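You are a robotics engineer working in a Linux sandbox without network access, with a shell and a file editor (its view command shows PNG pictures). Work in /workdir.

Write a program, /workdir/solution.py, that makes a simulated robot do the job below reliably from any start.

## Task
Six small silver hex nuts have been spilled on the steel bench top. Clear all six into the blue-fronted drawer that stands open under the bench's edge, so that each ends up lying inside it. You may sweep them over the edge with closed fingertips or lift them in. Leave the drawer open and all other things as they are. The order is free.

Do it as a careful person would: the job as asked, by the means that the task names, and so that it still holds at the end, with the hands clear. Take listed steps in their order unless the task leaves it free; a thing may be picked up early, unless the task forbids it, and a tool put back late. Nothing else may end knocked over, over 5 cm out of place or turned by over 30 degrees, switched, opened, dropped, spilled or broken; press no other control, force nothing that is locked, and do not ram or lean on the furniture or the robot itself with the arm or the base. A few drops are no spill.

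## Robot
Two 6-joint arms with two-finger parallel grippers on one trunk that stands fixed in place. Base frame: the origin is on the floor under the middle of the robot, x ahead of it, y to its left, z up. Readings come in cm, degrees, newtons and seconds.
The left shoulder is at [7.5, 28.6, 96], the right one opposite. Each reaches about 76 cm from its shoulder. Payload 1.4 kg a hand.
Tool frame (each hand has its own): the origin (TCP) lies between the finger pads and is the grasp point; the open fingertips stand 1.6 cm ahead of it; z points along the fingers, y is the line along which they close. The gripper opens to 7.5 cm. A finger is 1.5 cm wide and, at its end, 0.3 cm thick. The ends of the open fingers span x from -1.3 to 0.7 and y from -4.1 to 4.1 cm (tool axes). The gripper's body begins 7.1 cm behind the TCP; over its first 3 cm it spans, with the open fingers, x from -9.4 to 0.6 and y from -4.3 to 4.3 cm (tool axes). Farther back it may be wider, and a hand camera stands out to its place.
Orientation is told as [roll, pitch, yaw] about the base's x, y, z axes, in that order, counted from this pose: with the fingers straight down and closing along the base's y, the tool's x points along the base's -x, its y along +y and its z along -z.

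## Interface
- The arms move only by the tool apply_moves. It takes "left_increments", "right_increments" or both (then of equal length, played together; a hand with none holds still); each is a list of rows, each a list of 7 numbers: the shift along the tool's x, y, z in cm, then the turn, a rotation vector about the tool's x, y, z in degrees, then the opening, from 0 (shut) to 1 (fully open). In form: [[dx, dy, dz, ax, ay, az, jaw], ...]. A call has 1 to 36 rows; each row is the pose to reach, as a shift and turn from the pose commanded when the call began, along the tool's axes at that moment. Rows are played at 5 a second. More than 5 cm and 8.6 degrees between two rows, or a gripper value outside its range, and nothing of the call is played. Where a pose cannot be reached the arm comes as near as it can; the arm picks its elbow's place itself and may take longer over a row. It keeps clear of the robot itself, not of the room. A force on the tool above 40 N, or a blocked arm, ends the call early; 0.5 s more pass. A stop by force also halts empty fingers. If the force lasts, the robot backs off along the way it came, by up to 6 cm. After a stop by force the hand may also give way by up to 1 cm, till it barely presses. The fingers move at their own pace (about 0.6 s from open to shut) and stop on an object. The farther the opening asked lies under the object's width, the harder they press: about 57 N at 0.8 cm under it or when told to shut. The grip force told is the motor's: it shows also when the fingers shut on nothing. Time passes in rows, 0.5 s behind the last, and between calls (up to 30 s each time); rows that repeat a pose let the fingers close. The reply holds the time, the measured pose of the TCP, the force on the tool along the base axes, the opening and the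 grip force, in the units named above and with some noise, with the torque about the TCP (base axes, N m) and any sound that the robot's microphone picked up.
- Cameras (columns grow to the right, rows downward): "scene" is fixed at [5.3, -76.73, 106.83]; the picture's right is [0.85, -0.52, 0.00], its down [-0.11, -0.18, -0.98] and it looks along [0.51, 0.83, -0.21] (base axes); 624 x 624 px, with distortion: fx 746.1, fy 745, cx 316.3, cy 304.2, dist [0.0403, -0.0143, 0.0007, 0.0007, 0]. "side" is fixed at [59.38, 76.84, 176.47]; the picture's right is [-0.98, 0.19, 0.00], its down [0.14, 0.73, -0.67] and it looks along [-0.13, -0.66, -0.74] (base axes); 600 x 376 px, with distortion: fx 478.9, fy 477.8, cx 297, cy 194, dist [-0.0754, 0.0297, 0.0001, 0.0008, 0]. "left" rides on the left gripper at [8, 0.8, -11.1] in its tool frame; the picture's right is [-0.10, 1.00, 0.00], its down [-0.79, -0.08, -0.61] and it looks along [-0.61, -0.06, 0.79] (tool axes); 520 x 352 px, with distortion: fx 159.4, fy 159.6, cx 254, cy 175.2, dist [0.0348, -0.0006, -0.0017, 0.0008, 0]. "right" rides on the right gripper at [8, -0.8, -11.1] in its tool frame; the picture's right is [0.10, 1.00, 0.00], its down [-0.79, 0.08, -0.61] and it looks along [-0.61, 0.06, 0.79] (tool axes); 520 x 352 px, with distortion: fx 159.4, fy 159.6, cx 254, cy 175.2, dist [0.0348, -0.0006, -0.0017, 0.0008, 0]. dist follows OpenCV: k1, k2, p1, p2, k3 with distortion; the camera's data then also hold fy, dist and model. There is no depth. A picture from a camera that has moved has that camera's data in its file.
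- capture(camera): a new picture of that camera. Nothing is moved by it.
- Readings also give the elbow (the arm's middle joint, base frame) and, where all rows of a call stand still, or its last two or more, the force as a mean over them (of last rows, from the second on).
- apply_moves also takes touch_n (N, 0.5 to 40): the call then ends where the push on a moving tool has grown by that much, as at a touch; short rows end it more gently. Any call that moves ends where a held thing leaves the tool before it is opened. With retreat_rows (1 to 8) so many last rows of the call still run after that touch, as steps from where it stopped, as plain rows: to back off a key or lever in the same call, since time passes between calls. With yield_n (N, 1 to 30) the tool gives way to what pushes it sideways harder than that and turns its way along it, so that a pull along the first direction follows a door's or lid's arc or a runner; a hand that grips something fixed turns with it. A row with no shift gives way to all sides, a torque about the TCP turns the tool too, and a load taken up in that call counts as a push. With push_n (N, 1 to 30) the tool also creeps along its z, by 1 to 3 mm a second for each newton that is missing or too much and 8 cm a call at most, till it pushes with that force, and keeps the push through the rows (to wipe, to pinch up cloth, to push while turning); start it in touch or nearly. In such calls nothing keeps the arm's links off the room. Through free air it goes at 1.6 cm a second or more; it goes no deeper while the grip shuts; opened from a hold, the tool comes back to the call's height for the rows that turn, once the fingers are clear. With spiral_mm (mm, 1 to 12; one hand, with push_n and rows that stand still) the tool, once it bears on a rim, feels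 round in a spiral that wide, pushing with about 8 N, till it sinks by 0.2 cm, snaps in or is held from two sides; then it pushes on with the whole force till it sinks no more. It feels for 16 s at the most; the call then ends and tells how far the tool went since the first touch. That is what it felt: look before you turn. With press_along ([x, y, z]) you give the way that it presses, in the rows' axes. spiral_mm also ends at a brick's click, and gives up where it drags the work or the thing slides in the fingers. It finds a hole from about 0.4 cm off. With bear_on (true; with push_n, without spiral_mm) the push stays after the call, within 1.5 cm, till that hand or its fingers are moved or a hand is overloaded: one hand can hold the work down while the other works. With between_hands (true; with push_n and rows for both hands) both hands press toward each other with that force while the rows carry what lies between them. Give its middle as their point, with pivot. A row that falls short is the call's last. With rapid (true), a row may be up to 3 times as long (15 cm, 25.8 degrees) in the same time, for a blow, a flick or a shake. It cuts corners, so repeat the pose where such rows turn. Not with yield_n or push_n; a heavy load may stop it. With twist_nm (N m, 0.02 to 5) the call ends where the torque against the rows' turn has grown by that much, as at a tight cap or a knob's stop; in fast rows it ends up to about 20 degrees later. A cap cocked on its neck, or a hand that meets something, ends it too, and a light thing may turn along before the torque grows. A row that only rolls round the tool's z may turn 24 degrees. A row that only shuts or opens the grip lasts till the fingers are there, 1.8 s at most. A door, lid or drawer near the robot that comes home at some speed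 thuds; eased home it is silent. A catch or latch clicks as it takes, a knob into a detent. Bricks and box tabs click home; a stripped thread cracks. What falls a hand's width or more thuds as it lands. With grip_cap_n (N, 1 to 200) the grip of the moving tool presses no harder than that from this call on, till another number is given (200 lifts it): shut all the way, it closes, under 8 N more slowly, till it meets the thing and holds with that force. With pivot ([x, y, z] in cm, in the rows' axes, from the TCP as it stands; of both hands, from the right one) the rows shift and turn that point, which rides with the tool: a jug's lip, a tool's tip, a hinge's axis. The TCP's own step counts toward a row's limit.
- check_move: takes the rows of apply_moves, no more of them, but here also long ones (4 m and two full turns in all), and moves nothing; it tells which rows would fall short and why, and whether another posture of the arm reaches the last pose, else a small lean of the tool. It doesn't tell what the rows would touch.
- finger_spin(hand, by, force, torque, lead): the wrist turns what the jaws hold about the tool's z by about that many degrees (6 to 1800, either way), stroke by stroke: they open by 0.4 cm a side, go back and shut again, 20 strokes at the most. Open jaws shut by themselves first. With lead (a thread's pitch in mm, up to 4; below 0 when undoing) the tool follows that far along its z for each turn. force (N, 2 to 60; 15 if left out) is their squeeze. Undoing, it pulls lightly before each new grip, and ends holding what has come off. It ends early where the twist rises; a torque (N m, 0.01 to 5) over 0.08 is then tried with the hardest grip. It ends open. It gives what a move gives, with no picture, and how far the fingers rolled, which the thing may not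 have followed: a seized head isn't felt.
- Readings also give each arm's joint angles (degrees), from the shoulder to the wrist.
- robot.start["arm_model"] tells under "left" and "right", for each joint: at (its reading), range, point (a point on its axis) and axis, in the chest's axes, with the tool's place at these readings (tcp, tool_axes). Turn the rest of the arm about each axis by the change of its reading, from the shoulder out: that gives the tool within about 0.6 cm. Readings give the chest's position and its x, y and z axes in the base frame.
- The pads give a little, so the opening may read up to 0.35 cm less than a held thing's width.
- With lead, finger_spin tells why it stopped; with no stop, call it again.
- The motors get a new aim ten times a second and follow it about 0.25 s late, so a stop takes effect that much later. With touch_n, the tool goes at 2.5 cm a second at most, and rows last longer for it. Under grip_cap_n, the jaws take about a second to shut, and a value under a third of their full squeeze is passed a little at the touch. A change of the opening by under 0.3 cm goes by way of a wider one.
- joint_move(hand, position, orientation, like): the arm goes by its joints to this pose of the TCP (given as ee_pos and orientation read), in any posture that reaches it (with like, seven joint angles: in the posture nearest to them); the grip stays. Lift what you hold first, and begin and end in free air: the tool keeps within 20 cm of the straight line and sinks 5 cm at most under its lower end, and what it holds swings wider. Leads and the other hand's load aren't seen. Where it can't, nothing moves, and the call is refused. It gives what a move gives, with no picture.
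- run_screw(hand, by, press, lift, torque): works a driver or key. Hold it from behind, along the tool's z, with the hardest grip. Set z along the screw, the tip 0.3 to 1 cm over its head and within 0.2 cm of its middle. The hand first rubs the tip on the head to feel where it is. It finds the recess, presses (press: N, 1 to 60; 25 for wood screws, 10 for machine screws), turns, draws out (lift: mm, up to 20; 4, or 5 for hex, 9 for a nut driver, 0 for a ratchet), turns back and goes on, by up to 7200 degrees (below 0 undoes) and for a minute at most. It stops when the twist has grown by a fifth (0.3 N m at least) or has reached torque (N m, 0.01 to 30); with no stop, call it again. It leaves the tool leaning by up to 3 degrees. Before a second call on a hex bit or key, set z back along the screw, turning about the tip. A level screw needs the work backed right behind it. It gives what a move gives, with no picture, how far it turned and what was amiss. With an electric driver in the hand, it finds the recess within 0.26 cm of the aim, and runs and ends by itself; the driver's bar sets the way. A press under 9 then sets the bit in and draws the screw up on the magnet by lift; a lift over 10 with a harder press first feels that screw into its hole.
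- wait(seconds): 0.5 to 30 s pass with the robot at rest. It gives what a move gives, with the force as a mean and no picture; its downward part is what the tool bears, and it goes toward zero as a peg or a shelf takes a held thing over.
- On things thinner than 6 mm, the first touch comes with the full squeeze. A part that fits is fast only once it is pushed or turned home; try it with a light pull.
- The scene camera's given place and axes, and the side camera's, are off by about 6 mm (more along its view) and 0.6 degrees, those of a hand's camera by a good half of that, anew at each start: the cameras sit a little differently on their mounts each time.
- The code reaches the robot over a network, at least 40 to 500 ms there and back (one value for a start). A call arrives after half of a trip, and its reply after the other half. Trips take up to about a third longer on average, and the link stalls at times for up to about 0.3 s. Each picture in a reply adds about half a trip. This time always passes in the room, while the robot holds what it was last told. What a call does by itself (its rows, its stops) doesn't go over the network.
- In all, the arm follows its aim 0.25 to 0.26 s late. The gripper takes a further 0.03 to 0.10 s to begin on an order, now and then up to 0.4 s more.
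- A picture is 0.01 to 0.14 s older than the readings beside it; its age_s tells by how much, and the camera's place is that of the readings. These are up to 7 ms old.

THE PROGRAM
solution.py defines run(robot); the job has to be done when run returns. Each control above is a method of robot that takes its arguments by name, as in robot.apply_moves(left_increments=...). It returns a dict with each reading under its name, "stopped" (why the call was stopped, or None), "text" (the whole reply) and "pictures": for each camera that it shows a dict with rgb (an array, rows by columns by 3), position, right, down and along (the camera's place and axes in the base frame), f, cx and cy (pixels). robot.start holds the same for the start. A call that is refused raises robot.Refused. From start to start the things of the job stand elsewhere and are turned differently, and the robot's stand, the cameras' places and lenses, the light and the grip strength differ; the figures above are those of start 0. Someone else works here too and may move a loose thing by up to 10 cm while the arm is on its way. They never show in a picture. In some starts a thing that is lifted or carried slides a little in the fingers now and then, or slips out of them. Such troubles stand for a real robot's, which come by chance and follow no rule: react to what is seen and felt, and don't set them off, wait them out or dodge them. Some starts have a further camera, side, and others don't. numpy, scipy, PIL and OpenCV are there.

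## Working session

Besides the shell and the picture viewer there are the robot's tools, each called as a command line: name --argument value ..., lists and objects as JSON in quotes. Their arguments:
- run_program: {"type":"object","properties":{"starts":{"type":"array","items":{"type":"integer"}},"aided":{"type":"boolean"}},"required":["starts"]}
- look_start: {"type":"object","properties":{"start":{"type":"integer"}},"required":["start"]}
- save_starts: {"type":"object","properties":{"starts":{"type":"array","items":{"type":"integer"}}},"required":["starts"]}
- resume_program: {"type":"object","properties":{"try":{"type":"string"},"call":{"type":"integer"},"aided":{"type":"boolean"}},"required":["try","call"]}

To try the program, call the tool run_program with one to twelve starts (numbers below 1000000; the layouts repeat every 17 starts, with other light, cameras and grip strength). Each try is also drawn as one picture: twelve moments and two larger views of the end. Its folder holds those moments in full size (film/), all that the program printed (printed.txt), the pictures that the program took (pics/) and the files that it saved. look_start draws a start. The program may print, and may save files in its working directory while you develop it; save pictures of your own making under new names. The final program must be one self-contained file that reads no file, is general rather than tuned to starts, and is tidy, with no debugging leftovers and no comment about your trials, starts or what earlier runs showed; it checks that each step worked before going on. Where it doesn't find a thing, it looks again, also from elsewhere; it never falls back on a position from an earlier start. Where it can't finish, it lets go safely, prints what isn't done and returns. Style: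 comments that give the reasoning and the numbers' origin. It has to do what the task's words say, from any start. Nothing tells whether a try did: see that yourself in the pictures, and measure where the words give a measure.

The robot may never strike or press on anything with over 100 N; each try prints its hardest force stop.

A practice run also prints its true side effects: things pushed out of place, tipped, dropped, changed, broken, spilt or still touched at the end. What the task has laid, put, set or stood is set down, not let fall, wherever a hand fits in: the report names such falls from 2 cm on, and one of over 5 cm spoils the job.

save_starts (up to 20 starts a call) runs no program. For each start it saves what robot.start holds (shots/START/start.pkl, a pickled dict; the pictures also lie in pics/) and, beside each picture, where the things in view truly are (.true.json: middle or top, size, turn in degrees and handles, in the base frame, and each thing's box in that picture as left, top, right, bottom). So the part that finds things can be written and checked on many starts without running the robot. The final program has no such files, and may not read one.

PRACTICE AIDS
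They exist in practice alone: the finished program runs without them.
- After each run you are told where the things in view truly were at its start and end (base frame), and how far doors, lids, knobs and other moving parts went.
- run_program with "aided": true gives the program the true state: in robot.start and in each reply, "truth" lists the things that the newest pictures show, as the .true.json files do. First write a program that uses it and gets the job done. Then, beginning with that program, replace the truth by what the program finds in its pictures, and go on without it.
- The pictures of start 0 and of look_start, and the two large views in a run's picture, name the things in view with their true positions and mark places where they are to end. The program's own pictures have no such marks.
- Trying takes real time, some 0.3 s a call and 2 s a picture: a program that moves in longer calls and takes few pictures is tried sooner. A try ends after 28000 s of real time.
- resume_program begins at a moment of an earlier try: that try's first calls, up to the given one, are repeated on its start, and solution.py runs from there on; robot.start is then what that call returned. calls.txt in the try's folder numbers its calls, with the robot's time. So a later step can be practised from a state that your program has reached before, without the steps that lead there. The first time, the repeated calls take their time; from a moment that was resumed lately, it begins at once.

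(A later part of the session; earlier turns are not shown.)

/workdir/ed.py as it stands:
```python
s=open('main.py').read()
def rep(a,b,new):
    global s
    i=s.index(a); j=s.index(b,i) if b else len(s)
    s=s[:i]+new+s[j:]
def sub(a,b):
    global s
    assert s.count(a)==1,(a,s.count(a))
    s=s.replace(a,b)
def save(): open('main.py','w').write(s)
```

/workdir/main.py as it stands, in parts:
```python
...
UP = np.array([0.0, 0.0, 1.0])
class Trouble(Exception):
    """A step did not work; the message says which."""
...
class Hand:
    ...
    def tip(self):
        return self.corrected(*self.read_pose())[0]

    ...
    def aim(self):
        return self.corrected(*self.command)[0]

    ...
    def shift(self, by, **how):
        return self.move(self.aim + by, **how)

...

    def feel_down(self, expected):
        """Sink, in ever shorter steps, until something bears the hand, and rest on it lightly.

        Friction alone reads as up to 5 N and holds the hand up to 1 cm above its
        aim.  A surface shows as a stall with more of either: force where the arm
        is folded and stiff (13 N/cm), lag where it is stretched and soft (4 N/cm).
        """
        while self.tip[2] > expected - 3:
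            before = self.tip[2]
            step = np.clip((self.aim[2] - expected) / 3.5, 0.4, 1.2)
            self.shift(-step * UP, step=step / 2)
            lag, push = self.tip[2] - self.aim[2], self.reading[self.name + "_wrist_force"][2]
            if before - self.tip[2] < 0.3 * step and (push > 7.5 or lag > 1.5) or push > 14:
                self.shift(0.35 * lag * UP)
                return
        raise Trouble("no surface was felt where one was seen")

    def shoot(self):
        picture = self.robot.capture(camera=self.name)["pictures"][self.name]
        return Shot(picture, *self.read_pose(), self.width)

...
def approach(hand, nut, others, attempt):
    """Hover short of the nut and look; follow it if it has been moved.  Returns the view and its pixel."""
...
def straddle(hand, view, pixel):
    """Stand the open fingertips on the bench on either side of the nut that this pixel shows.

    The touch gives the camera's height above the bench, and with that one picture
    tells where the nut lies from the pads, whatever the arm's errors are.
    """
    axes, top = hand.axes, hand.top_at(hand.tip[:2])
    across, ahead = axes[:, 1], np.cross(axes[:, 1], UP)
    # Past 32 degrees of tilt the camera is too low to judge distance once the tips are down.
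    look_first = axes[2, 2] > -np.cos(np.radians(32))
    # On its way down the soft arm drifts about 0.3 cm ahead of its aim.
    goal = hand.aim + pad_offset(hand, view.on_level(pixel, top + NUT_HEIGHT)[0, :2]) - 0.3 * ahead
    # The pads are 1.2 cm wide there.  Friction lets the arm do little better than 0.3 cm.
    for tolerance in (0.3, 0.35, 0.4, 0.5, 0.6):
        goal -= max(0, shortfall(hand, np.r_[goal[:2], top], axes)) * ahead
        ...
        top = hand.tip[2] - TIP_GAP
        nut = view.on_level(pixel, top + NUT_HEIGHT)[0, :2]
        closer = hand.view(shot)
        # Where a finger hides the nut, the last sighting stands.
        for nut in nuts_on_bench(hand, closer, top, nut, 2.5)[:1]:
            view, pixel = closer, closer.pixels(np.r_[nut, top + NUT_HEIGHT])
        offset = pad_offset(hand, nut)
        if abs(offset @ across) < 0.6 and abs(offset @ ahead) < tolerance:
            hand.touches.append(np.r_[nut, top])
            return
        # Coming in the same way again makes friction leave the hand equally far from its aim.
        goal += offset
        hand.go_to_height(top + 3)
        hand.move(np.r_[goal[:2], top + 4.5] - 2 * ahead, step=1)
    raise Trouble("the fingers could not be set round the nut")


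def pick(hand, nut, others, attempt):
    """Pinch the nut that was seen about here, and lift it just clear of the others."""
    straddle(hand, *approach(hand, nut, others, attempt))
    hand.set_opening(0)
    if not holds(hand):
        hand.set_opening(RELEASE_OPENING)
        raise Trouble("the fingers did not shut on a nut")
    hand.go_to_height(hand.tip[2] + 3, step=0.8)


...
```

```bash
cd /workdir && cat desc2.py; sed -n 1,140p runs/009_start8/dev.txt
```

```text
import sys,re,glob,numpy as np
np.set_printoptions(precision=2,suppress=True,linewidth=200)
free=[];ends=[];rows=[]
for pat in sys.argv[1:]:
  for f in sorted(glob.glob(f'runs/{pat}/dev.txt')):
    seq=[]; L={'l':[], 'r':[]}; U={'l':[], 'r':[]}
    for l in open(f):
        if l.startswith('   mv'):
            n=[float(x) for x in re.findall(r'-?\d+\.?\d*',l)]; seq.append(n)
            if len(seq)>1 and n[4]-seq[-2][4]>2.5 and n[2:4]==seq[-2][2:4] and seq[-2][4]>78: U[l.split()[2]].append(n[7])
        elif l.startswith('FELT'):
            k=len(seq)-2
            while k>0 and 0<seq[k-1][4]-seq[k][4]<1.3 and seq[k][2:4]==seq[k-1][2:4]: k-=1
            S=np.array(seq[k:-1]); z=S[:,4]+S[:,7]
            for i in range(1,len(S)):
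                if z[i]>z[-1]+0.3: free.append([S[i,7],S[i,10],(z[i-1]-z[i])/(S[i-1,4]-S[i,4]),z[i]>78]); 
                if z[i]>z[-1]+0.3 and z[i]>78: L[l.split()[2][0]].append(S[i,7])
            ends.append([S[-1,7],S[-1,10],z[-1]>78])
    print(f[5:-8],*[f"{h} down {np.median(L[h]):.2f} max {max(L[h]):.2f} up {np.median(U[h]):.2f}" for h in 'lr' if L[h] and U[h]])
F=np.array(free);E=np.array(ends)
for b in(1,0):
    print('bench' if b else 'drawer',(F[:,3]==b).sum()); print(np.percentile(F[F[:,3]==b,:3],[0,1,50,99,100],axis=0).T); print(np.percentile(E[E[:,2]==b,:2],[0,5,50,95,100],axis=0).T)
   mv 1 l 2.2 aim [27.   34.   97.99] lag [0.09 0.07 0.2 ] F [1.1, -2.0, -0.2] w 7.49
   mv 2 r 5.1 aim [ 27.   -34.    97.99] lag [-0.42 -0.18 -0.21] F [-0.8, 0.3, -0.1] w 7.49
   mv 3 l 8.2 aim [26.    4.   97.49] lag [0.14 0.27 0.02] F [-2.7, 3.2, -2.1] w 0.0
   mv 5 l 10.3 aim [26.75  4.   86.21] lag [-0.01 -0.15  0.4 ] F [0.9, -0.4, 1.6] w 0.0
   mv 7 l 12.5 aim [38.39 12.   90.26] lag [-0.53  0.04 -0.73] F [-0.3, -0.5, -1.5] w 7.49
MOUNT [-0.67  0.23  0.17]
BENCH left [35.07 23.19  5.16 82.08] [-1.19  0.65  2.61]
   mv 9 l 14.2 aim [44.07 13.   94.08] lag [-0.23 -0.13  0.35] F [-5.4, 1.6, -2.7] w 7.49
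   mv 11 l 16.2 aim [55.07 13.   90.08] lag [-0.33 -0.09  0.4 ] F [-7.1, 2.1, -1.0] w 7.49
SURVEY 12 left [[40.1, 7.3], [52.6, 13.9], [42.8, 24.9], [57.5, 6.5], [53.9, 1.7]]
   mv 13 l 18.6 aim [38.4   8.41 86.58] lag [ 0.09  0.23 -0.25] F [6.4, -3.8, -0.5] w 4.19
NEAR 14 left top 82.08 1 [40.07  7.  ] off [ 1.86 -0.52] tilt 15
   mv 15 l 20.8 aim [39.68  6.96 83.88] lag [-0.18  0.45  0.23] F [-5.0, 5.3, 0.6] w 4.19
   mv 16 l 22.1 aim [39.68  6.96 83.36] lag [0.13 0.24 0.54] F [-0.7, 1.6, 2.3] w 4.19
   mv 17 l 23.4 aim [39.68  6.96 82.96] lag [0.32 0.11 0.55] F [-0.3, 0.0, 1.8] w 4.19
   mv 18 l 24.7 aim [39.68  6.96 82.56] lag [0.25 0.08 0.56] F [0.6, 1.7, 2.0] w 4.19
   mv 19 l 26.0 aim [39.68  6.96 82.16] lag [0.25 0.06 0.55] F [0.1, 0.9, 0.7] w 4.19
   mv 20 l 27.3 aim [39.68  6.96 81.76] lag [0.25 0.04 0.57] F [-0.5, 1.5, 1.8] w 4.19
   mv 21 l 28.5 aim [39.68  6.96 81.36] lag [0.23 0.04 0.79] F [0.5, 0.5, 3.7] w 4.19
   mv 22 l 29.8 aim [39.68  6.96 80.96] lag [0.24 0.03 1.18] F [0.7, 0.7, 5.5] w 4.16
   mv 23 l 31.1 aim [39.68  6.96 80.56] lag [0.24 0.03 1.56] F [1.1, 0.6, 8.2] w 4.16
   mv 24 l 32.2 aim [39.68  6.96 81.11] lag [0.22 0.01 1.03] F [-0.2, 0.6, 4.8] w 4.19
FELT 24 left [39.9   6.97 82.14] rel top 0.07 []
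NEAR 25 left top 81.89 1 [40.07  6.7 ] off [-0.05 -0.13] tilt 16
   mv 26 l 34.3 aim [39.68  6.96 81.11] lag [ 0.33 -0.02  1.05] F [-0.9, 1.6, 4.6] w 1.58
   mv 27 l 36.4 aim [39.68  6.96 85.16] lag [-0.19  0.38 -0.79] F [-0.6, 0.8, -2.6] w 1.58
PICKED 27 left w 1.58 tip [39.49  7.35 84.38] [([39.3, 7.4, 84.6], 4)]
   mv 28 l 39.3 aim [37.07 17.16 85.08] lag [ 0.16  0.15 -0.35] F [2.5, -2.8, 0.0] w 1.58
   mv 29 l 41.0 aim [29.78 17.16 84.58] lag [ 0.1  -0.   -0.02] F [3.7, -0.3, -0.2] w 1.55
   mv 30 l 42.8 aim [29.78 17.16 78.08] lag [ 0.1  -0.11  0.38] F [0.9, 0.9, 2.2] w 1.55
GAP 31 left [-2.01  0.36  2.01 -0.08  0.    0.29]
   mv 32 l 44.6 aim [30.78 17.16 76.08] lag [-0.24 -0.08  0.14] F [-2.3, -1.1, 1.9] w 1.55
   mv 33 l 45.9 aim [30.78 17.16 74.88] lag [ 0.05 -0.15  0.24] F [-0.6, -1.4, 1.7] w 1.55
   mv 34 l 47.4 aim [30.78 17.16 73.68] lag [ 0.1  -0.17  0.25] F [-0.2, -1.3, 2.0] w 1.52
   mv 35 l 48.6 aim [30.78 17.16 72.48] lag [ 0.2  -0.2   0.31] F [0.5, -0.9, 2.5] w 1.52
   mv 36 l 49.9 aim [30.78 17.16 71.28] lag [ 0.09 -0.17  0.27] F [-0.6, -0.3, 2.4] w 1.52
   mv 37 l 51.2 aim [30.78 17.16 70.08] lag [-0.01 -0.11  0.2 ] F [0.4, -0.3, 2.5] w 1.52
   mv 38 l 52.5 aim [30.78 17.16 69.05] lag [-0.11 -0.06  0.11] F [-0.7, -0.5, 2.6] w 1.52
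   mv 39 l 53.8 aim [30.78 17.16 68.32] lag [-0.19 -0.01  0.2 ] F [-1.6, -1.0, 2.6] w 1.52
   mv 40 l 55.0 aim [30.78 17.16 67.79] lag [-0.25 -0.02  0.16] F [-1.4, 1.0, 2.6] w 1.52
   mv 41 l 56.3 aim [30.78 17.16 67.39] lag [-0.24  0.02  0.15] F [-1.7, 1.1, 2.1] w 1.52
   mv 42 l 57.6 aim [30.78 17.16 66.99] lag [-0.16 -0.03  0.15] F [0.0, 0.1, 2.0] w 1.52
   mv 43 l 58.9 aim [30.78 17.16 66.59] lag [-0.17 -0.02  0.34] F [-2.4, -0.6, 5.7] w 1.52
   mv 44 l 60.2 aim [30.78 17.16 66.19] lag [-0.17 -0.01  0.72] F [-3.8, 1.3, 14.0] w 1.52
   mv 45 l 61.3 aim [30.78 17.16 66.44] lag [-0.17 -0.03  0.47] F [-3.8, 1.4, 10.4] w 1.52
FELT 45 left [30.61 17.13 66.91] rel top -15.17 [([30.3, 17.2, 67.0], 66.4)]
   mv 46 l 62.4 aim [30.78 17.16 67.21] lag [-0.15 -0.03 -0.26] F [-1.0, -0.6, -1.4] w 1.52
   mv 47 l 64.2 aim [30.78 17.16 67.21] lag [ 0.4  -0.17 -0.07] F [1.1, -0.4, -2.0] w 3.23
DONE 47 left
   mv 48 l 67.9 aim [30.78 17.16 87.08] lag [-0.03  0.27 -0.42] F [1.1, 1.6, -2.0] w 3.23
   mv 49 l 71.4 aim [44.07 13.   94.08] lag [-0.11 -0.08  0.21] F [-5.6, 1.9, -2.7] w 7.49
   mv 51 l 73.4 aim [55.07 13.   90.08] lag [-0.24 -0.03  0.63] F [-4.3, 2.7, -0.8] w 7.49
SURVEY 52 left [[52.8, 13.9], [42.8, 25.1], [57.7, 6.5], [54.0, 1.5]]
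   mv 53 l 76.0 aim [40.78 25.36 86.39] lag [-0.04 -0.18 -0.25] F [2.8, -1.7, 0.1] w 4.19
NEAR 54 left top 81.89 1 [39.37 15.9 ] off [-0.52 -9.38] tilt 15
   mv 55 l 77.9 aim [37.53 16.68 86.39] lag [ 0.12  0.04 -0.23] F [2.8, -0.5, 0.0] w 4.19
NEAR 56 left top 81.89 2 [39.47 15.5 ] off [ 1.8  -0.42] tilt 15
   mv 57 l 80.1 aim [39.03 15.6  83.69] lag [-0.29  0.3   0.1 ] F [-4.0, 2.9, 0.2] w 4.19
   mv 58 l 81.4 aim [39.03 15.6  83.18] lag [0.02 0.13 0.39] F [-0.9, 0.8, 1.6] w 4.19
   mv 59 l 82.7 aim [39.03 15.6  82.78] lag [0.19 0.01 0.49] F [-0.8, 0.7, 1.3] w 4.19
   mv 60 l 83.9 aim [39.03 15.6  82.38] lag [ 0.22 -0.05  0.48] F [0.5, 0.4, 1.5] w 4.19
   mv 61 l 85.2 aim [39.03 15.6  81.98] lag [ 0.24 -0.06  0.62] F [0.6, 0.6, 1.6] w 4.19
   mv 62 l 86.5 aim [39.03 15.6  81.58] lag [ 0.22 -0.08  0.48] F [0.8, 0.5, 1.3] w 4.19
   mv 63 l 87.8 aim [39.03 15.6  81.18] lag [ 0.25 -0.08  0.84] F [0.3, 0.5, 4.3] w 4.19
   mv 64 l 89.1 aim [39.03 15.6  80.78] lag [ 0.25 -0.06  1.22] F [0.6, 0.2, 7.6] w 4.16
   mv 65 l 90.1 aim [39.03 15.6  81.21] lag [ 0.25 -0.05  0.82] F [0.9, 0.4, 4.8] w 4.16
FELT 65 left [39.27 15.55 82.02] rel top -0.05 []
NEAR 66 left top 81.77 1 [39.57 15.4 ] off [-0.01 -0.02] tilt 16
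   mv 67 l 92.3 aim [39.03 15.6  81.21] lag [0.33 0.14 0.79] F [-1.2, 1.1, 4.9] w 1.52
   mv 68 l 94.2 aim [39.03 15.6  84.99] lag [-0.12  0.39 -0.69] F [0.3, 1.3, -2.4] w 1.52
PICKED 68 left w 1.52 tip [38.9  15.98 84.31] [([38.8, 15.9, 84.6], 2)]
   mv 69 l 97.5 aim [37.07 13.86 85.08] lag [ 0.22  0.13 -0.15] F [4.1, -1.7, -1.2] w 1.52
   mv 70 l 99.1 aim [29.78 13.86 84.58] lag [ 0.11  0.09 -0.21] F [3.4, -1.5, 1.2] w 1.52
   mv 71 l 101.0 aim [29.78 13.86 78.08] lag [ 0.08 -0.13  0.32] F [0.7, 0.0, 0.6] w 1.52
GAP 72 left [-1.96  0.48  1.95 -0.1   0.    0.26]
   mv 73 l 102.8 aim [30.78 13.86 76.08] lag [-0.45  0.16  0.05] F [-2.6, 0.9, 1.6] w 1.52
   mv 74 l 104.1 aim [30.78 13.86 74.88] lag [ 0.05 -0.2   0.25] F [1.8, -1.3, 0.2] w 1.52
   mv 75 l 105.3 aim [30.78 13.86 73.68] lag [-0.   -0.17  0.22] F [-0.9, 0.7, 2.5] w 1.52
   mv 76 l 106.6 aim [30.78 13.86 72.48] lag [ 0.05 -0.22  0.23] F [-0.3, -0.8, 3.0] w 1.52
   mv 77 l 107.9 aim [30.78 13.86 71.28] lag [ 0.11 -0.25  0.21] F [-0.5, -0.9, 2.3] w 1.52
   mv 78 l 109.2 aim [30.78 13.86 70.08] lag [ 0.08 -0.14  0.06] F [-2.0, -0.9, 3.7] w 1.52
   mv 79 l 110.5 aim [30.78 13.86 69.05] lag [-0.04 -0.11  0.13] F [-0.2, 0.9, 2.4] w 1.52
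   mv 80 l 111.7 aim [30.78 13.86 68.32] lag [-0.06 -0.08  0.26] F [-0.6, 0.5, 2.0] w 1.52
   mv 81 l 113.0 aim [30.78 13.86 67.79] lag [-0.12 -0.    0.27] F [-1.3, -0.4, 2.7] w 1.52
   mv 82 l 114.3 aim [30.78 13.86 67.39] lag [-0.21  0.06  0.23] F [-1.9, 0.2, 2.3] w 1.52
   mv 83 l 115.6 aim [30.78 13.86 66.99] lag [-0.18  0.03  0.19] F [-0.9, 0.9, 2.9] w 1.52
   mv 84 l 116.9 aim [30.78 13.86 66.59] lag [-0.2   0.08  0.35] F [-2.5, 0.4, 5.4] w 1.52
   mv 85 l 118.2 aim [30.78 13.86 66.19] lag [-0.21  0.08  0.73] F [-4.7, 2.6, 12.4] w 1.52
   mv 86 l 119.2 aim [30.78 13.86 66.45] lag [-0.2   0.08  0.47] F [-3.4, 2.6, 9.6] w 1.52
FELT 86 left [30.58 13.94 66.92] rel top -15.16 [([30.2, 14.0, 67.0], 66.4)]
   mv 87 l 120.3 aim [30.78 13.86 67.22] lag [-0.18  0.08 -0.26] F [-1.1, 0.2, -0.9] w 1.52
   mv 88 l 122.2 aim [30.78 13.86 67.22] lag [ 0.41 -0.09 -0.07] F [-0.1, -0.4, -1.2] w 3.2
DONE 88 left
   mv 89 l 125.9 aim [30.78 13.86 87.08] lag [-0.03  0.33 -0.49] F [-0.4, -0.1, -2.8] w 3.2
   mv 90 l 129.3 aim [44.07 13.   94.08] lag [-0.26 -0.14  0.21] F [-5.7, 1.7, -2.4] w 7.49
   mv 92 l 131.3 aim [55.07 13.   90.08] lag [-0.39  0.02  0.14] F [-6.4, 2.5, -0.7] w 7.49
SURVEY 93 left [[52.9, 13.9], [52.9, 2.4], [57.8, 6.5]]
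   mv 94 l 133.1 aim [50.98 14.55 86.32] lag [ 0.25 -0.05  0.54] F [-3.3, 1.1, -0.3] w 4.19
NEAR 95 left top 81.82 1 [52.77 13.6 ] off [ 1.43 -0.36] tilt 18
   mv 96 l 135.1 aim [52.21 13.76 83.62] lag [-0.22  0.2   0.31] F [-5.8, 2.6, -0.9] w 4.19
   mv 97 l 136.4 aim [52.21 13.76 83.11] lag [0.06 0.1  0.54] F [-2.9, 1.5, 1.6] w 4.19
   mv 98 l 137.7 aim [52.21 13.76 82.71] lag [0.27 0.04 0.84] F [0.4, -0.6, 2.0] w 4.19
   mv 99 l 138.9 aim [52.21 13.76 82.31] lag [0.27 0.04 0.89] F [-1.3, -0.1, 2.0] w 4.19
   mv 100 l 140.2 aim [52.21 13.76 81.91] lag [0.28 0.01 0.8 ] F [-0.7, 0.3, 1.7] w 4.19
   mv 101 l 141.5 aim [52.21 13.76 81.51] lag [0.34 0.02 0.82] F [2.5, -0.5, 1.4] w 4.19
   mv 102 l 142.8 aim [52.21 13.76 81.11] lag [ 0.34 -0.01  1.  ] F [3.5, -1.1, 3.5] w 4.19
   mv 103 l 144.0 aim [52.21 13.76 80.71] lag [ 0.33 -0.02  1.38] F [6.2, -1.9, 5.6] w 4.19
   mv 104 l 145.3 aim [52.21 13.76 80.31] lag [0.34 0.   1.76] F [1.5, -0.3, 5.8] w 4.19
   mv 105 l 146.4 aim [52.21 13.76 80.93] lag [ 0.34 -0.03  1.18] F [-0.9, 0.3, 3.3] w 4.19
FELT 105 left [52.55 13.73 82.1 ] rel top 0.02 []
NEAR 106 left top 81.85 1 [52.67 13.2 ] off [-0.04 -0.46] tilt 18
   mv 107 l 148.7 aim [52.21 13.76 80.93] lag [0.46 0.14 1.14] F [3.2, -0.7, 3.6] w 1.72
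   mv 108 l 150.7 aim [52.21 13.76 85.06] lag [-0.2   0.33 -1.02] F [0.6, 0.3, -1.8] w 1.72
PICKED 108 left w 1.72 tip [52.02 14.09 84.04] [([51.9, 14.2, 84.3], 2)]
   mv 109 l 154.0 aim [37.07 10.56 85.08] lag [ 0.18  0.17 -0.3 ] F [3.7, -1.4, 0.0] w 1.72
   mv 110 l 155.7 aim [29.78 10.56 84.58] lag [-0.03 -0.07 -0.09] F [3.8, -1.6, -1.1] w 1.72
   mv 111 l 157.6 aim [29.78 10.56 78.08] lag [ 0.02 -0.21  0.33] F [0.6, 0.5, 1.8] w 1.72
GAP 112 left [-1.92  0.59  1.84 -0.17  0.    0.2 ]
   mv 113 l 159.4 aim [30.78 10.56 76.08] lag [-0.29  0.13  0.2 ] F [-3.6, 1.3, 1.4] w 1.72
   mv 114 l 160.6 aim [30.78 10.56 74.88] lag [ 0.12 -0.21  0.31] F [-0.5, -0.3, 2.8] w 1.72
   mv 115 l 161.9 aim [30.78 10.56 73.68] lag [ 0.14 -0.21  0.25] F [-1.1, 0.4, 1.4] w 1.72
   mv 116 l 163.2 aim [30.78 10.56 72.48] lag [-0.   -0.14  0.33] F [-0.9, 1.6, 3.1] w 1.72
   mv 117 l 164.5 aim [30.78 10.56 71.28] lag [ 0.03 -0.17  0.28] F [-1.4, 1.6, 2.6] w 1.72
   mv 118 l 165.8 aim [30.78 10.56 70.08] lag [ 0.07 -0.12  0.31] F [-1.3, 0.1, 1.9] w 1.72
   mv 119 l 167.0 aim [30.78 10.56 69.05] lag [ 0.07 -0.13  0.34] F [-1.5, -0.8, 1.8] w 1.72
   mv 120 l 168.4 aim [30.78 10.56 68.32] lag [-0.06 -0.02  0.27] F [-1.0, -1.2, 2.0] w 1.72
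   mv 121 l 169.7 aim [30.78 10.56 67.79] lag [-0.16  0.09  0.18] F [-1.2, 0.9, 3.1] w 1.72
   mv 122 l 171.0 aim [30.78 10.56 67.39] lag [-0.21  0.12  0.18] F [-2.2, 1.2, 1.8] w 1.68
   mv 123 l 172.3 aim [30.78 10.56 66.99] lag [-0.22  0.1   0.12] F [-2.1, 1.3, 2.1] w 1.68
   mv 124 l 173.6 aim [30.78 10.56 66.59] lag [-0.23  0.15  0.36] F [-2.9, 1.2, 5.6] w 1.68
   mv 125 l 174.8 aim [30.78 10.56 66.19] lag [-0.24  0.15  0.74] F [-3.9, 2.9, 10.1] w 1.68
   mv 126 l 175.9 aim [30.78 10.56 66.45] lag [-0.22  0.15  0.49] F [-2.1, 1.3, 8.6] w 1.68
FELT 126 left [30.56 10.71 66.94] rel top -15.14 [([30.2, 10.9, 67.0], 66.4)]
   mv 127 l 177.0 aim [30.78 10.56 67.24] lag [-0.21  0.15 -0.27] F [-1.1, -1.0, -2.6] w 1.68
   mv 128 l 178.9 aim [30.78 10.56 67.24] lag [ 0.17  0.07 -0.1 ] F [0.1, -0.8, -1.7] w 3.2
DONE 128 left
   mv 129 l 182.5 aim [30.78 10.56 87.08] lag [-0.04  0.35 -0.35] F [-1.1, 0.6, -2.5] w 3.2
   mv 130 l 186.0 aim [44.07 13.   94.08] lag [-0.15 -0.1   0.24] F [-5.0, 1.1, -1.9] w 7.49
   mv 132 l 188.0 aim [55.07 13.   90.08] lag [-0.31 -0.1   0.3 ] F [-12.0, 3.8, -3.3] w 7.49
SURVEY 133 left [[57.8, 6.5], [54.1, 1.5]]
```

```bash
cd /workdir && grep -H COUNT runs/009*/dev.txt; cat > desc3.py <<'E'
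import sys,re,glob,numpy as np
np.set_printoptions(precision=2,suppress=True,linewidth=200)
free=[];ends=[]
for pat in sys.argv[1:]:
  for f in sorted(glob.glob(f'runs/{pat}/dev.txt')):
    seq=[]
    for l in open(f):
        if l.startswith('   mv'):
            n=[float(x) for x in re.findall(r'-?\d+\.?\d*',l)]; seq.append(n)
        elif l.startswith('FELT'):
            k=len(seq)-2
            while k>0 and 0<seq[k-1][4]-seq[k][4]<1.3 and seq[k][2:4]==seq[k-1][2:4]: k-=1
            S=np.array(seq[k:-1]); z=S[:,4]+S[:,7]; st=0
            for i in range(1,len(S)):
                step=S[i-1,4]-S[i,4]
                st=st+step if z[i-1]-z[i]<0.3*step else 0
                if z[i]>z[-1]+0.3 and st>0: free.append([st,S[i,10],S[i,10]+3*st])
            ends.append([st,S[-1,10],S[-1,10]+3*st,z[-1]>78])
F=np.array(free);E=np.array(ends)
print(len(F)); print(F[np.argsort(-F[:,2])[:8]])
for b in (1,0): print(np.percentile(E[E[:,3]==b,:3],[0,5,25,50,95,100],axis=0).T)
E
python3 desc3.py '009*' '008*'
```

```text
runs/009_start1/dev.txt:COUNT 193 left 4
runs/009_start1/dev.txt:COUNT 306 right 6
runs/009_start14/dev.txt:COUNT 158 left 3
runs/009_start14/dev.txt:COUNT 317 right 6
runs/009_start16/dev.txt:COUNT 204 left 4
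runs/009_start16/dev.txt:COUNT 306 right 6
runs/009_start3/dev.txt:COUNT 251 left 5
runs/009_start3/dev.txt:COUNT 312 right 6
runs/009_start4/dev.txt:COUNT 214 left 4
runs/009_start4/dev.txt:COUNT 356 right 5
runs/009_start4/dev.txt:COUNT 363 left 5
runs/009_start4/dev.txt:COUNT 431 right 6
runs/009_start8/dev.txt:COUNT 214 left 5
runs/009_start8/dev.txt:COUNT 275 right 6
39
[[0.51 2.4  3.93]
 [0.51 2.3  3.83]
 [0.51 2.3  3.83]
 [0.4  2.6  3.8 ]
 [0.8  1.4  3.8 ]
 [0.51 2.1  3.63]
 [0.4  2.4  3.6 ]
 [0.51 1.9  3.43]]
[[ 0.4   0.8   0.8   0.8   2.6   2.6 ]
 [ 3.3   4.6   5.83  6.8   8.89 10.  ]
 [ 4.5   6.71  8.4   9.5  15.6  17.8 ]]
[[ 0.4   0.4   0.4   0.8   0.8   0.8 ]
 [ 7.7   8.09  8.6  10.   14.22 18.2 ]
 [ 8.9   9.39 10.55 12.1  16.62 19.4 ]]
```

```bash
cd /workdir && cat > e.py <<'E'
from ed import *
rep('    def feel_down(self','    def shoot(self','''    def feel_down(self, expected):
        """Sink, in ever shorter steps, until something bears the hand, and rest on it lightly.

        A surface shows as force where the arm is folded and stiff (13 N/cm), and
        more as a stall where it is stretched and soft (4 N/cm).  So each cm of stall
        counts as 3 N; in free air, friction brings that sum to 4 N at most.
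        """
        stall = 0
        while self.tip[2] > expected - 3:
            before = self.tip[2]
            step = np.clip((self.aim[2] - expected) / 3.5, 0.4, 1.2)
            self.shift(-step * UP, step=step / 2)
            stall = stall + step if before - self.tip[2] < 0.3 * step else 0
            if self.reading[self.name + "_wrist_force"][2] + 3 * stall > (8 if stall else 14):
                self.shift(0.7 * max(stall, 0.4) * UP)
                return
        raise Trouble("no surface was felt where one was seen")

''')
sub('''            hand.touches.append(np.r_[nut, top])
            return
''','''            return np.r_[nut, top]
''')
sub('''    tells where the nut lies from the pads, whatever the arm's errors are.
''','''    tells where the nut lies from the pads, whatever the arm's errors are.
    Returns the point of the bench top that the nut lies on.
''')
sub('''    straddle(hand, *approach(hand, nut, others, attempt))
''','''    touch = straddle(hand, *approach(hand, nut, others, attempt))
''')
sub('''        raise Trouble("the fingers did not shut on a nut")
''','''        raise Trouble("the fingers did not shut on a nut")
    hand.touches.append(touch)
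''')
save()
E
python3 e.py && cat main.py dev.py > solution.py && python3 -c "import solution"
```

```text
(no output)
```

resume_program --try "runs/006_start0" --call 191 --aided true

```text
start 0: the program ran to its end; ended at 914 s after 349 calls; force stops 0; side effects: nut was dropped, not set down; nut was let fall 20 cm into its place; picture: runs/012_start0/film.png
truly, at the start (base frame, cm): nut middle [64.1, -14.6, 82.4], turned 67.0 degrees; left bench drawer top [50.0, -5.0, 66.4], turned -90.0 degrees; nut middle [63.3, -26.8, 82.4], turned 128.0 degrees; nut middle [53.4, -16.4, 82.4], turned 39.0 degrees; nut middle [56.7, -9.6, 82.4], turned -60.0 degrees; nut middle [47.2, 5.3, 82.4], turned 145.0 degrees; nut middle [51.7, 9.6, 82.4], turned 152.0 degrees; left bench drawer middle [40.6, -5.0, 70.0], slid to 16.0 (shut 0.0, open 38.0); tape measure middle [38.0, -19.0, 69.7], turned -70.0 degrees; flat screwdriver middle [44.0, 7.0, 67.9], turned -93.0 degrees; pliers middle [52.2, 6.8, 67.2], turned -85.0 degrees; socket middle [49.0, -17.0, 67.8], turned -90.0 degrees
truly, at the end (base frame, cm): nut middle [36.9, -3.7, 66.8], turned 147.0 degrees; left bench drawer top [50.0, -5.0, 66.4], turned -90.0 degrees; nut middle [36.7, -9.2, 66.8], turned -125.0 degrees; nut middle [36.8, -6.9, 66.8], turned 91.0 degrees; nut middle [34.9, -10.6, 66.8], turned 9.0 degrees; nut middle [35.8, 7.5, 66.8], turned 91.0 degrees; nut middle [35.7, 4.8, 66.8], turned 93.0 degrees; tape measure middle [38.0, -19.0, 69.7], turned -70.0 degrees; socket middle [49.0, -17.0, 67.8], turned -90.0 degrees; left bench drawer middle [40.6, -5.0, 70.0], slid to 15.96 (shut 0.0, open 38.0); flat screwdriver middle [44.0, 7.0, 67.9], turned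 -93.0 degrees
truly, parts that move: left bench drawer slides from 0 (shut) to 380 (open) mm: 160 at the start, 159.6 to 160 on the way, 159.6 at the end; cradle lock lever turns from 0 (shut) to 80 (open) degrees: 0 at the start, 0 to 0 on the way, 0 at the end
left hand: no nut lies where one was seen
right hand: no nut lies where one was seen
left hand: no nut lies where one was seen
right hand: something is in the way in the drawer
Not done: of 6 nuts, 3 were set down in the drawer and 3 are seen in it.
```

```bash
cd /workdir && grep -v '^   mv' runs/012_start0/dev.txt | cut -c1-220; ls runs/012_start0 runs/006_start0; grep -v '^   mv' runs/006_start0/dev.txt | cut -c1-200 | head -60
```

```text
MOUNT [-0.83 -0.17  0.62]
BENCH left [40.14 28.31 -3.9  82.05] [-2.5  -1.97  1.16]
SURVEY 12 left [[39.8, -6.3], [70.8, 17.3]]
pick TROUBLE 14 no nut lies where one was seen
SURVEY 19 left []
COUNT 21 left 3
MOUNT [-0.01 -0.21 -0.22]
BENCH right [39.85 27.98 -3.6  82.25] [-2.24  1.55 -3.84]
SURVEY 33 right [[54.6, -15.6], [65.9, -14.5]]
NEAR 35 right top 82.25 3 [ 54.25 -15.2 ] off [0.83 0.58] tilt 17
FELT 48 right [ 53.82 -15.42  82.61] rel top 0.37 [([55.6, -25.7, 82.8], 81.6)]
NEAR 49 right top 82.36 1 [ 53.87 -14.84] off [-0.11  0.55] tilt 18
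PICKED 51 right w 1.51 tip [ 53.16 -15.81  85.68] [([52.7, -16.6, 85.5], 9)]
GAP 55 right [-1.18  2.13 -2.77 -0.35  0.   -0.17]
FELT 72 right [36.76 -4.54 67.23] rel top -15.01 [([55.6, -25.7, 82.8], 81.6), ([37.0, -6.6, 67.0], 66.4)]
DONE 74 right
SURVEY 79 right [[65.7, -14.6]]
NEAR 81 right top 82.36 1 [ 65.75 -14.  ] off [1.65 0.78] tilt 41
FELT 94 right [ 65.68 -14.06  83.43] rel top 1.18 [([55.6, -25.7, 82.8], 81.6)]
NEAR 94 right top 83.18 1 [ 64.39 -13.93] off [-1.32  0.45] tilt 41
FELT 111 right [ 64.15 -13.9   83.44] rel top 1.19 [([55.6, -25.7, 82.8], 81.6)]
NEAR 111 right top 83.19 1 [ 64.48 -14.03] off [ 0.18 -0.21] tilt 41
PICKED 113 right w 1.51 tip [ 63.55 -14.14  86.42] [([63.4, -14.8, 85.3], 3)]
GAP 117 right [-1.21  2.12 -2.62 -0.36  0.   -0.18]
FELT 133 right [36.67 -1.34 67.67] rel top -14.57 [([37.1, -3.3, 67.1], 66.2), ([55.6, -25.7, 82.8], 81.6)]
DONE 135 right
SURVEY 140 right [[57.2, -25.4]]
pick TROUBLE 142 no nut lies where one was seen
SURVEY 147 right []
COUNT 149 right 5
MOUNT [-0.81 -0.13  0.65]
BENCH left [40.17 28.33 -3.84 82.02] [-2.49 -2.07  1.18]
SURVEY 161 left [[39.9, -6.4], [70.9, 17.2]]
pick TROUBLE 163 no nut lies where one was seen
SURVEY 168 left []
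COUNT 170 left 5
MOUNT [-0.02 -0.22 -0.23]
BENCH right [40.   28.11 -3.62 82.25] [-2.17  1.25 -3.81]
SURVEY 182 right [[57.2, -25.4]]
NEAR 184 right top 82.62 1 [ 56.3 -25.5] off [0.23 0.09] tilt 19
FELT 197 right [ 56.01 -25.48  82.6 ] rel top 0.35 [([55.6, -25.7, 82.8], 81.6)]
NEAR 198 right top 82.35 2 [ 56.22 -24.76] off [-0.04  0.7 ] tilt 19
FELT 212 right [ 55.89 -24.77  82.63] rel top 0.38 [([55.6, -25.7, 82.8], 81.6)]
NEAR 213 right top 82.38 2 [ 56.28 -24.67] off [0.09 0.07] tilt 19
PICKED 215 right w 0.75 tip [ 55.2  -24.98  85.41] [([54.8, -25.4, 85.6], 92)]
GAP 219 right [-1.25  1.77 -2.59 -0.28  0.   -0.13]
FELT 226 right [37.17  2.09 73.75] rel top -8.50 [([37.5, -0.2, 73.6], 72.3)]
set_down TROUBLE 226 something is in the way in the drawer
FELT 241 right [46.79  2.07 82.88] rel top 0.63 [([46.8, 0.6, 82.8], 81.6)]
SURVEY 247 right []
COUNT 249 right 5
MOUNT [-0.81 -0.14  0.61]
BENCH left [40.12 28.3  -3.85 82.05] [-2.47 -1.95  1.18]
SURVEY 261 left []
COUNT 263 left 5
MOUNT [-0.01 -0.22 -0.21]
BENCH right [39.89 28.02 -3.63 82.25] [-2.19  1.43 -3.86]
SURVEY 275 right []
COUNT 277 right 5
MOUNT [-0.77 -0.11  0.58]
BENCH left [40.09 28.26 -3.81 82.1 ] [-2.5  -2.03  1.16]
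SURVEY 289 left [[46.9, 1.6]]
NEAR 291 left top 82.10 1 [46.99  1.3 ] off [ 1.73 -0.49] tilt 19
FELT 302 left [46.44  1.57 81.84] rel top -0.26 [([46.8, 0.6, 82.8], 81.6)]
NEAR 303 left top 81.59 1 [46.68  1.48] off [-0.05  0.06] tilt 20
PICKED 305 left w 1.87 tip [46.08  2.02 83.88] [([46.5, 1.1, 84.7], 93)]
GAP 309 left [-3.06 -2.04  0.88 -0.09  0.    0.55]
FELT 324 left [36.37 -8.99 67.99] rel top -14.11 [([35.9, -10.3, 68.1], 66.8)]
DONE 326 left
SURVEY 331 left []
COUNT 333 left 4
MOUNT [-0.04 -0.25 -0.21]
BENCH right [40.06 28.15 -3.65 82.21] [-2.18  1.18 -3.84]
SURVEY 345 right []
COUNT 347 right 3
runs/006_start0:
calls.txt
dev.txt
film
film.png
pics
printed.txt
shots.pkl
solution.py

runs/012_start0:
calls.txt
dev.txt
film
film.png
pics
printed.txt
shots.pkl
solution.py
BENCH left [39.26 27.42 -3.76 82.66] [-2.55 -1.98  1.13]
MOUNT left [-0.91 -0.12  0.82] [0. 0. 0.]
MOUNT left None [0. 0. 0.]
NEAR 12 left top 82.66 2 (array([46.66,  6.24]), 'off', array([-0.68, -0.44]))
FELT 22 left [46.51  6.24 81.6 ] rel top -1.06 []
NEAR 23 left top 81.60 1 (array([47.36,  5.84]), 'off', array([0.68, 0.08]))
FELT 30 left [47.6   5.66 81.63] rel top -1.03 []
NEAR 31 left top 81.63 1 (array([47.36,  5.94]), 'off', array([-0.6 ,  0.13]))
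FELT 39 left [47.39  5.88 81.62] rel top -1.04 []
NEAR 40 left top 81.62 1 (array([47.36,  5.84]), 'off', array([-0.26, -0.04]))
PICKED 42 left w 1.51 tip [46.9   6.1  84.21] [([46.7, 5.4, 84.9], 2)]
GAP 46 left [-2.14 -0.77  0.32 -0.9   0.    1.14]
FELT 55 left [35.15  8.2  67.49] rel top -15.18 [([35.7, 7.5, 67.0], 66.3)]
NEAR 61 left top 81.62 1 (array([51.96, 10.14]), 'off', array([0.05, 0.61]))
FELT 69 left [51.87 10.29 81.59] rel top -1.07 []
NEAR 70 left top 81.59 1 (array([51.76, 10.04]), 'off', array([-0.25, -0.27]))
PICKED 72 left w 1.51 tip [51.35 10.57 84.09] [([51.3, 10.0, 84.8], 2)]
GAP 76 left [-1.64 -0.62 -0.61 -0.97  0.    1.26]
FELT 85 left [35.08  5.66 67.65] rel top -15.02 [([35.6, 4.8, 67.0], 66.3)]
BENCH right [39.84 27.94 -3.38 82.  ] [-2.25  1.3  -3.86]
MOUNT right [-0.13 -0.19 -0.08] [0. 0. 0.]
MOUNT right None [0. 0. 0.]
NEAR 100 right top 82.00 2 (array([ 54.74, -15.78]), 'off', array([-0.48,  0.81]))
FELT 106 right [ 54.53 -15.79  82.95] rel top 0.95 []
NEAR 107 right top 82.95 1 (array([ 53.34, -15.78]), 'off', array([-1.38,  0.33]))
FELT 115 right [ 53.41 -15.69  82.94] rel top 0.94 []
NEAR 116 right top 82.94 1 (array([ 53.34, -15.78]), 'off', array([-0.33, -0.06]))
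FELT 124 right [ 53.42 -15.72  82.94] rel top 0.94 []
NEAR 125 right top 82.94 1 (array([ 53.34, -15.88]), 'off', array([-0.36, -0.13]))
FELT 132 right [ 53.46 -15.81  83.01] rel top 1.01 []
NEAR 133 right top 83.01 2 (array([ 53.34, -15.88]), 'off', array([-0.37, -0.03]))
pick TROUBLE 137 the fingers did not keep the nut
NEAR 140 right top 83.36 3 (array([56.94, -9.18]), 'off', array([-1.54,  1.14]))
FELT 148 right [56.99 -9.04 83.24] rel top 1.24 []
NEAR 149 right top 83.24 1 (array([56.44, -8.88]), 'off', array([-0.65,  0.35]))
FELT 157 right [56.53 -8.79 83.2 ] rel top 1.20 []
NEAR 158 right top 83.20 1 (array([56.44, -8.78]), 'off', array([-0.28,  0.05]))
PICKED 160 right w 1.72 tip [56.06 -9.09 85.6 ] [([56.1, -9.9, 84.7], 2)]
sight_gap TROUBLE 164 the gap is not where it was
   !! 166 None ['heard: thud']
NEAR 167 right top 83.31 2 (array([ 63.44, -27.38]), 'off', array([-3.53,  1.31]))
NEAR 169 right top 83.32 2 (array([ 63.64, -26.88]), 'off', array([0.25, 0.62]))
FELT 177 right [ 63.52 -26.81  83.35] rel top 1.35 []
NEAR 178 right top 83.35 1 (array([ 62.54, -26.58]), 'off', array([-1.09,  0.28]))
FELT 186 right [ 62.63 -26.52  83.33] rel top 1.33 []
NEAR 187 right top 83.33 1 (array([ 62.74, -26.58]), 'off', array([-0.01, -0.06]))
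PICKED 189 right w 1.51 tip [ 62.02 -26.6   85.47] [([62.7, -26.8, 84.5], 2)]
   !! 190 stopped in row 9 (right hand): the held thing left the tool; the commanded pose is now the measured one []
NEAR 193 right top 83.29 1 (array([ 64.64, -14.58]), 'off', array([-2.35,  1.02]))
FELT 200 right [ 64.98 -14.61  83.61] rel top 1.61 [([55.6, -25.7, 82.8], 81.6)]
NEAR 201 right top 83.61 1 (array([ 62.64, -14.38]), 'off', array([-2.29,  0.76]))
FELT 209 right [ 62.9  -14.16  83.62] rel top 1.62 [([55.6, -25.7, 82.8], 81.6)]
NEAR 210 right top 83.62 1 (array([ 62.94, -14.28]), 'off', array([-0.05, -0.12]))
pick TROUBLE 212 the fingers did not keep the nut
```

View /workdir/runs/012_start0/film.png

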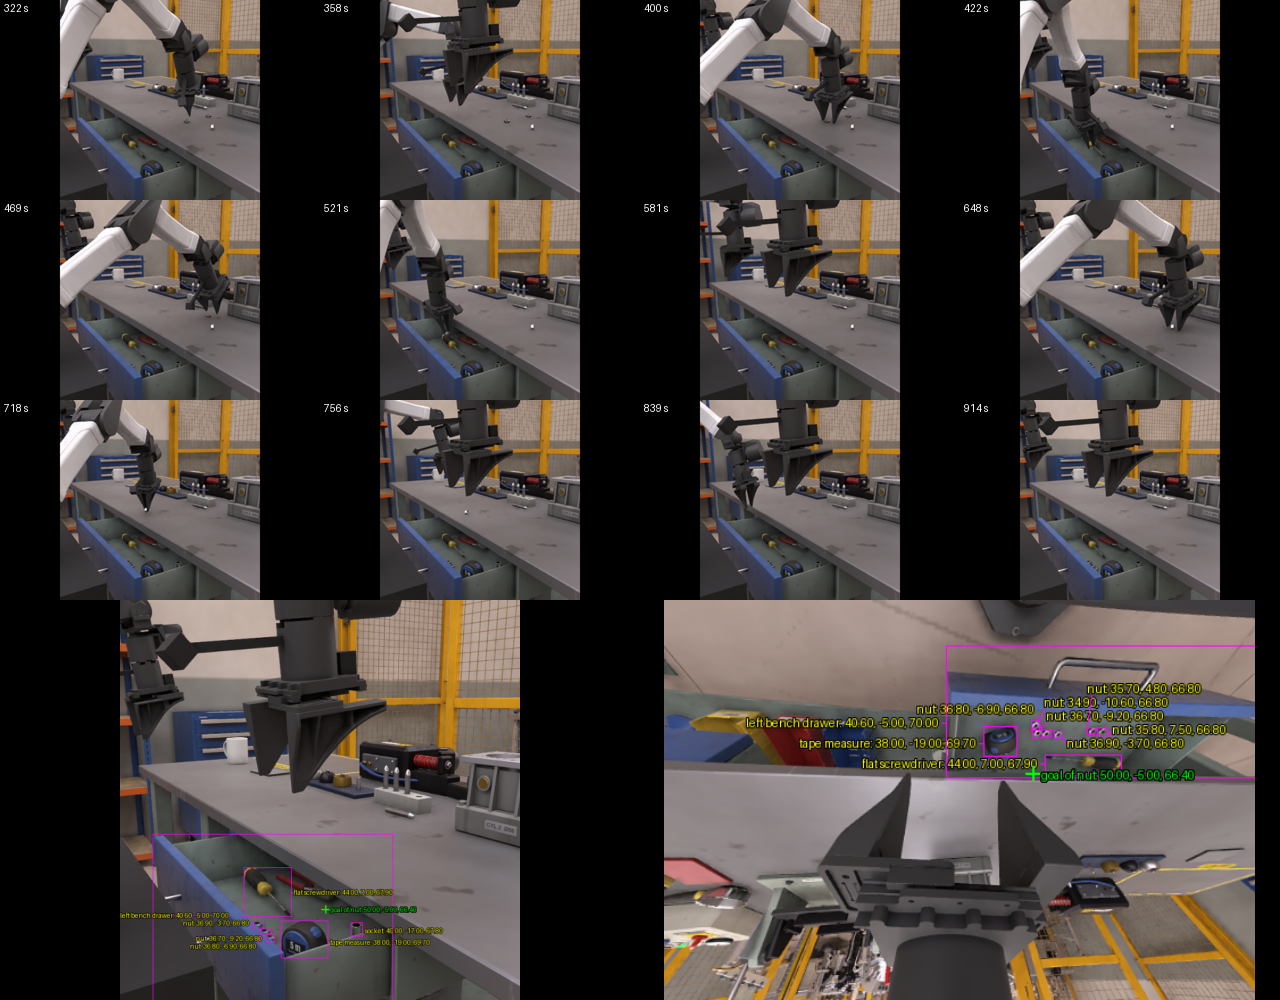

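```bash
cd /workdir && awk '/^PICKED 215/,/^SURVEY 247/' runs/012_start0/dev.txt | cut -c1-150; awk '/^PICKED 305/,/^DONE 326/' runs/012_start0/dev.txt | cut -c1-150
```

```text
PICKED 215 right w 0.75 tip [ 55.2  -24.98  85.41] [([54.8, -25.4, 85.6], 92)]
   mv 216 r 682.1 aim [ 42.   -10.12  85.25] lag [0.59 0.01 0.42] F [3.3, 1.8, -0.9] w 0.75
   mv 217 r 684.0 aim [ 34.9  -10.12  84.75] lag [0.57 0.24 0.52] F [3.8, 1.3, 0.0] w 0.75
   mv 218 r 686.2 aim [ 34.9  -10.12  78.25] lag [0.9  0.47 1.12] F [-0.4, 1.3, 1.6] w 0.75
GAP 219 right [-1.25  1.77 -2.59 -0.28  0.   -0.13]
   mv 220 r 690.2 aim [35.9   1.58 77.25] lag [0.79 0.23 1.02] F [-2.3, -3.4, 0.5] w 0.75
   mv 221 r 691.8 aim [35.9   1.58 76.05] lag [0.97 0.41 1.35] F [-0.4, -0.7, 0.7] w 0.75
   mv 222 r 693.3 aim [35.9   1.58 74.85] lag [1.08 0.57 1.43] F [1.0, -1.4, 2.3] w 0.75
   mv 223 r 694.9 aim [35.9   1.58 73.65] lag [1.13 0.61 1.45] F [-0.2, -0.1, 1.2] w 0.75
   mv 224 r 696.4 aim [35.9   1.58 72.45] lag [1.09 0.61 1.4 ] F [0.8, -0.3, 1.9] w 0.75
   mv 225 r 698.0 aim [35.9   1.58 71.25] lag [1.26 0.5  2.43] F [-3.3, -2.3, 6.9] w 0.75
   mv 226 r 699.4 aim [35.9   1.58 72.09] lag [1.26 0.51 1.66] F [-1.6, -1.5, 3.6] w 0.75
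FELT 226 right [37.17  2.09 73.75] rel top -8.50 [([37.5, -0.2, 73.6], 72.3)]
set_down TROUBLE 226 something is in the way in the drawer
   mv 227 r 702.7 aim [35.9   1.58 87.25] lag [ 0.55 -0.17 -0.05] F [0.2, 0.2, -2.9] w 0.75
   mv 228 r 705.7 aim [46.    1.58 86.25] lag [0.54 0.36 1.45] F [-0.4, -0.6, 0.7] w 0.75
   mv 229 r 707.2 aim [46.    1.58 85.19] lag [0.65 0.47 1.92] F [0.9, 0.2, 1.4] w 0.75
   mv 230 r 708.8 aim [46.    1.58 84.44] lag [0.64 0.48 1.82] F [0.3, 0.8, 1.0] w 0.75
   mv 231 r 710.3 aim [46.    1.58 83.9 ] lag [0.64 0.41 1.77] F [1.0, 0.1, 1.9] w 0.75
   mv 232 r 711.9 aim [46.    1.58 83.5 ] lag [0.68 0.46 1.88] F [0.1, 0.0, 1.0] w 0.75
   mv 233 r 713.5 aim [46.    1.58 83.1 ] lag [0.66 0.46 1.78] F [-0.7, -1.1, 1.8] w 0.75
   mv 234 r 715.0 aim [46.    1.58 82.7 ] lag [0.69 0.47 1.82] F [-0.2, -0.8, 1.7] w 0.75
   mv 235 r 716.6 aim [46.    1.58 82.3 ] lag [0.7  0.46 1.84] F [0.4, 0.4, 1.5] w 0.75
   mv 236 r 718.1 aim [46.    1.58 81.9 ] lag [0.74 0.53 1.88] F [0.7, 1.3, 1.1] w 0.75
   mv 237 r 719.7 aim [46.    1.58 81.5 ] lag [0.75 0.49 1.81] F [0.4, 1.0, 2.0] w 0.75
   mv 238 r 721.2 aim [46.    1.58 81.1 ] lag [0.71 0.48 1.88] F [-1.2, -2.0, 1.5] w 0.75
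   mv 239 r 722.8 aim [46.    1.58 80.7 ] lag [0.75 0.5  2.18] F [1.9, 1.0, 3.1] w 0.75
   mv 240 r 724.4 aim [46.    1.58 80.3 ] lag [0.78 0.5  2.56] F [3.0, 2.9, 5.9] w 0.75
   mv 241 r 725.7 aim [46.    1.58 80.86] lag [0.79 0.49 2.03] F [0.5, 0.4, 2.9] w 0.75
FELT 241 right [46.79  2.07 82.88] rel top 0.63 [([46.8, 0.6, 82.8], 81.6)]
   mv 242 r 727.9 aim [46.    1.58 80.86] lag [0.72 0.75 1.99] F [-0.1, 2.0, 3.1] w 3.25
   mv 243 r 730.0 aim [46.    1.58 87.25] lag [ 0.17  0.17 -0.  ] F [0.0, 0.6, -3.3] w 3.25
   mv 244 r 732.4 aim [ 49.   -13.    94.25] lag [0.3  0.12 0.17] F [-0.3, 0.3, -1.4] w 7.49
   mv 246 r 735.1 aim [ 60.   -13.    90.25] lag [ 0.19 -0.02  1.74] F [-6.1, -1.3, -0.5] w 7.49
SURVEY 247 right []
PICKED 305 left w 1.87 tip [46.08  2.02 83.88] [([46.5, 1.1, 84.7], 93)]
   mv 306 l 837.4 aim [42.09  8.19 85.1 ] lag [-0.13 -0.01 -0.35] F [4.7, -3.4, -0.2] w 1.87
   mv 307 l 839.4 aim [35.03  8.19 84.6 ] lag [-0.04  0.15 -0.2 ] F [2.9, -1.6, -0.8] w 1.87
   mv 308 l 841.5 aim [35.03  8.19 78.1 ] lag [ 0.14 -0.14  0.44] F [1.3, 0.3, 1.8] w 1.87
GAP 309 left [-3.06 -2.04  0.88 -0.09  0.    0.55]
   mv 310 l 846.2 aim [36.03 -8.51 77.1 ] lag [0.09 0.14 0.43] F [-3.4, 5.1, -0.5] w 1.87
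   mv 311 l 847.7 aim [36.03 -8.51 75.9 ] lag [ 0.18 -0.09  0.7 ] F [0.9, -0.2, 2.0] w 1.87
   mv 312 l 849.3 aim [36.03 -8.51 74.7 ] lag [ 0.18 -0.14  0.86] F [0.2, 0.6, 1.4] w 1.87
   mv 313 l 850.8 aim [36.03 -8.51 73.5 ] lag [ 0.21 -0.22  0.82] F [0.4, 0.5, 1.6] w 1.87
   mv 314 l 852.4 aim [36.03 -8.51 72.3 ] lag [ 0.16 -0.15  0.74] F [0.0, -0.6, 0.6] w 1.87
   mv 315 l 854.0 aim [36.03 -8.51 71.1 ] lag [ 0.13 -0.18  0.66] F [-0.2, -0.1, 0.8] w 1.87
   mv 316 l 855.5 aim [36.03 -8.51 69.9 ] lag [ 0.11 -0.19  0.77] F [-0.6, 0.6, 2.0] w 1.87
   mv 317 l 857.0 aim [36.03 -8.51 68.93] lag [ 0.09 -0.16  0.68] F [-0.8, 1.4, 0.6] w 1.87
   mv 318 l 858.6 aim [36.03 -8.51 68.23] lag [ 0.08 -0.12  0.68] F [-0.7, 1.1, 2.1] w 1.87
   mv 319 l 860.1 aim [36.03 -8.51 67.74] lag [-0.01 -0.06  0.63] F [-0.8, 2.3, 1.9] w 1.87
   mv 320 l 861.7 aim [36.03 -8.51 67.34] lag [-0.02 -0.04  0.69] F [-3.2, 3.9, 3.3] w 1.87
   mv 321 l 863.2 aim [36.03 -8.51 66.94] lag [-0.   -0.06  1.07] F [-2.9, 4.9, 5.3] w 1.87
   mv 322 l 864.8 aim [36.03 -8.51 66.54] lag [ 0.27 -0.42  1.45] F [-3.5, 4.2, 5.5] w 1.87
   mv 323 l 866.3 aim [36.03 -8.51 66.14] lag [ 0.29 -0.46  1.83] F [-2.8, 5.5, 6.5] w 1.87
   mv 324 l 867.7 aim [36.03 -8.51 66.98] lag [ 0.34 -0.47  1.01] F [-0.9, 2.0, 4.4] w 1.87
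FELT 324 left [36.37 -8.99 67.99] rel top -14.11 [([35.9, -10.3, 68.1], 66.8)]
   mv 325 l 869.1 aim [36.03 -8.51 68.29] lag [ 0.27 -0.35 -0.23] F [3.0, -4.1, -2.0] w 1.87
   mv 326 l 871.2 aim [36.03 -8.51 68.29] lag [ 0.18 -0.17 -0.28] F [2.9, -3.4, -1.3] w 3.17
DONE 326 left
```

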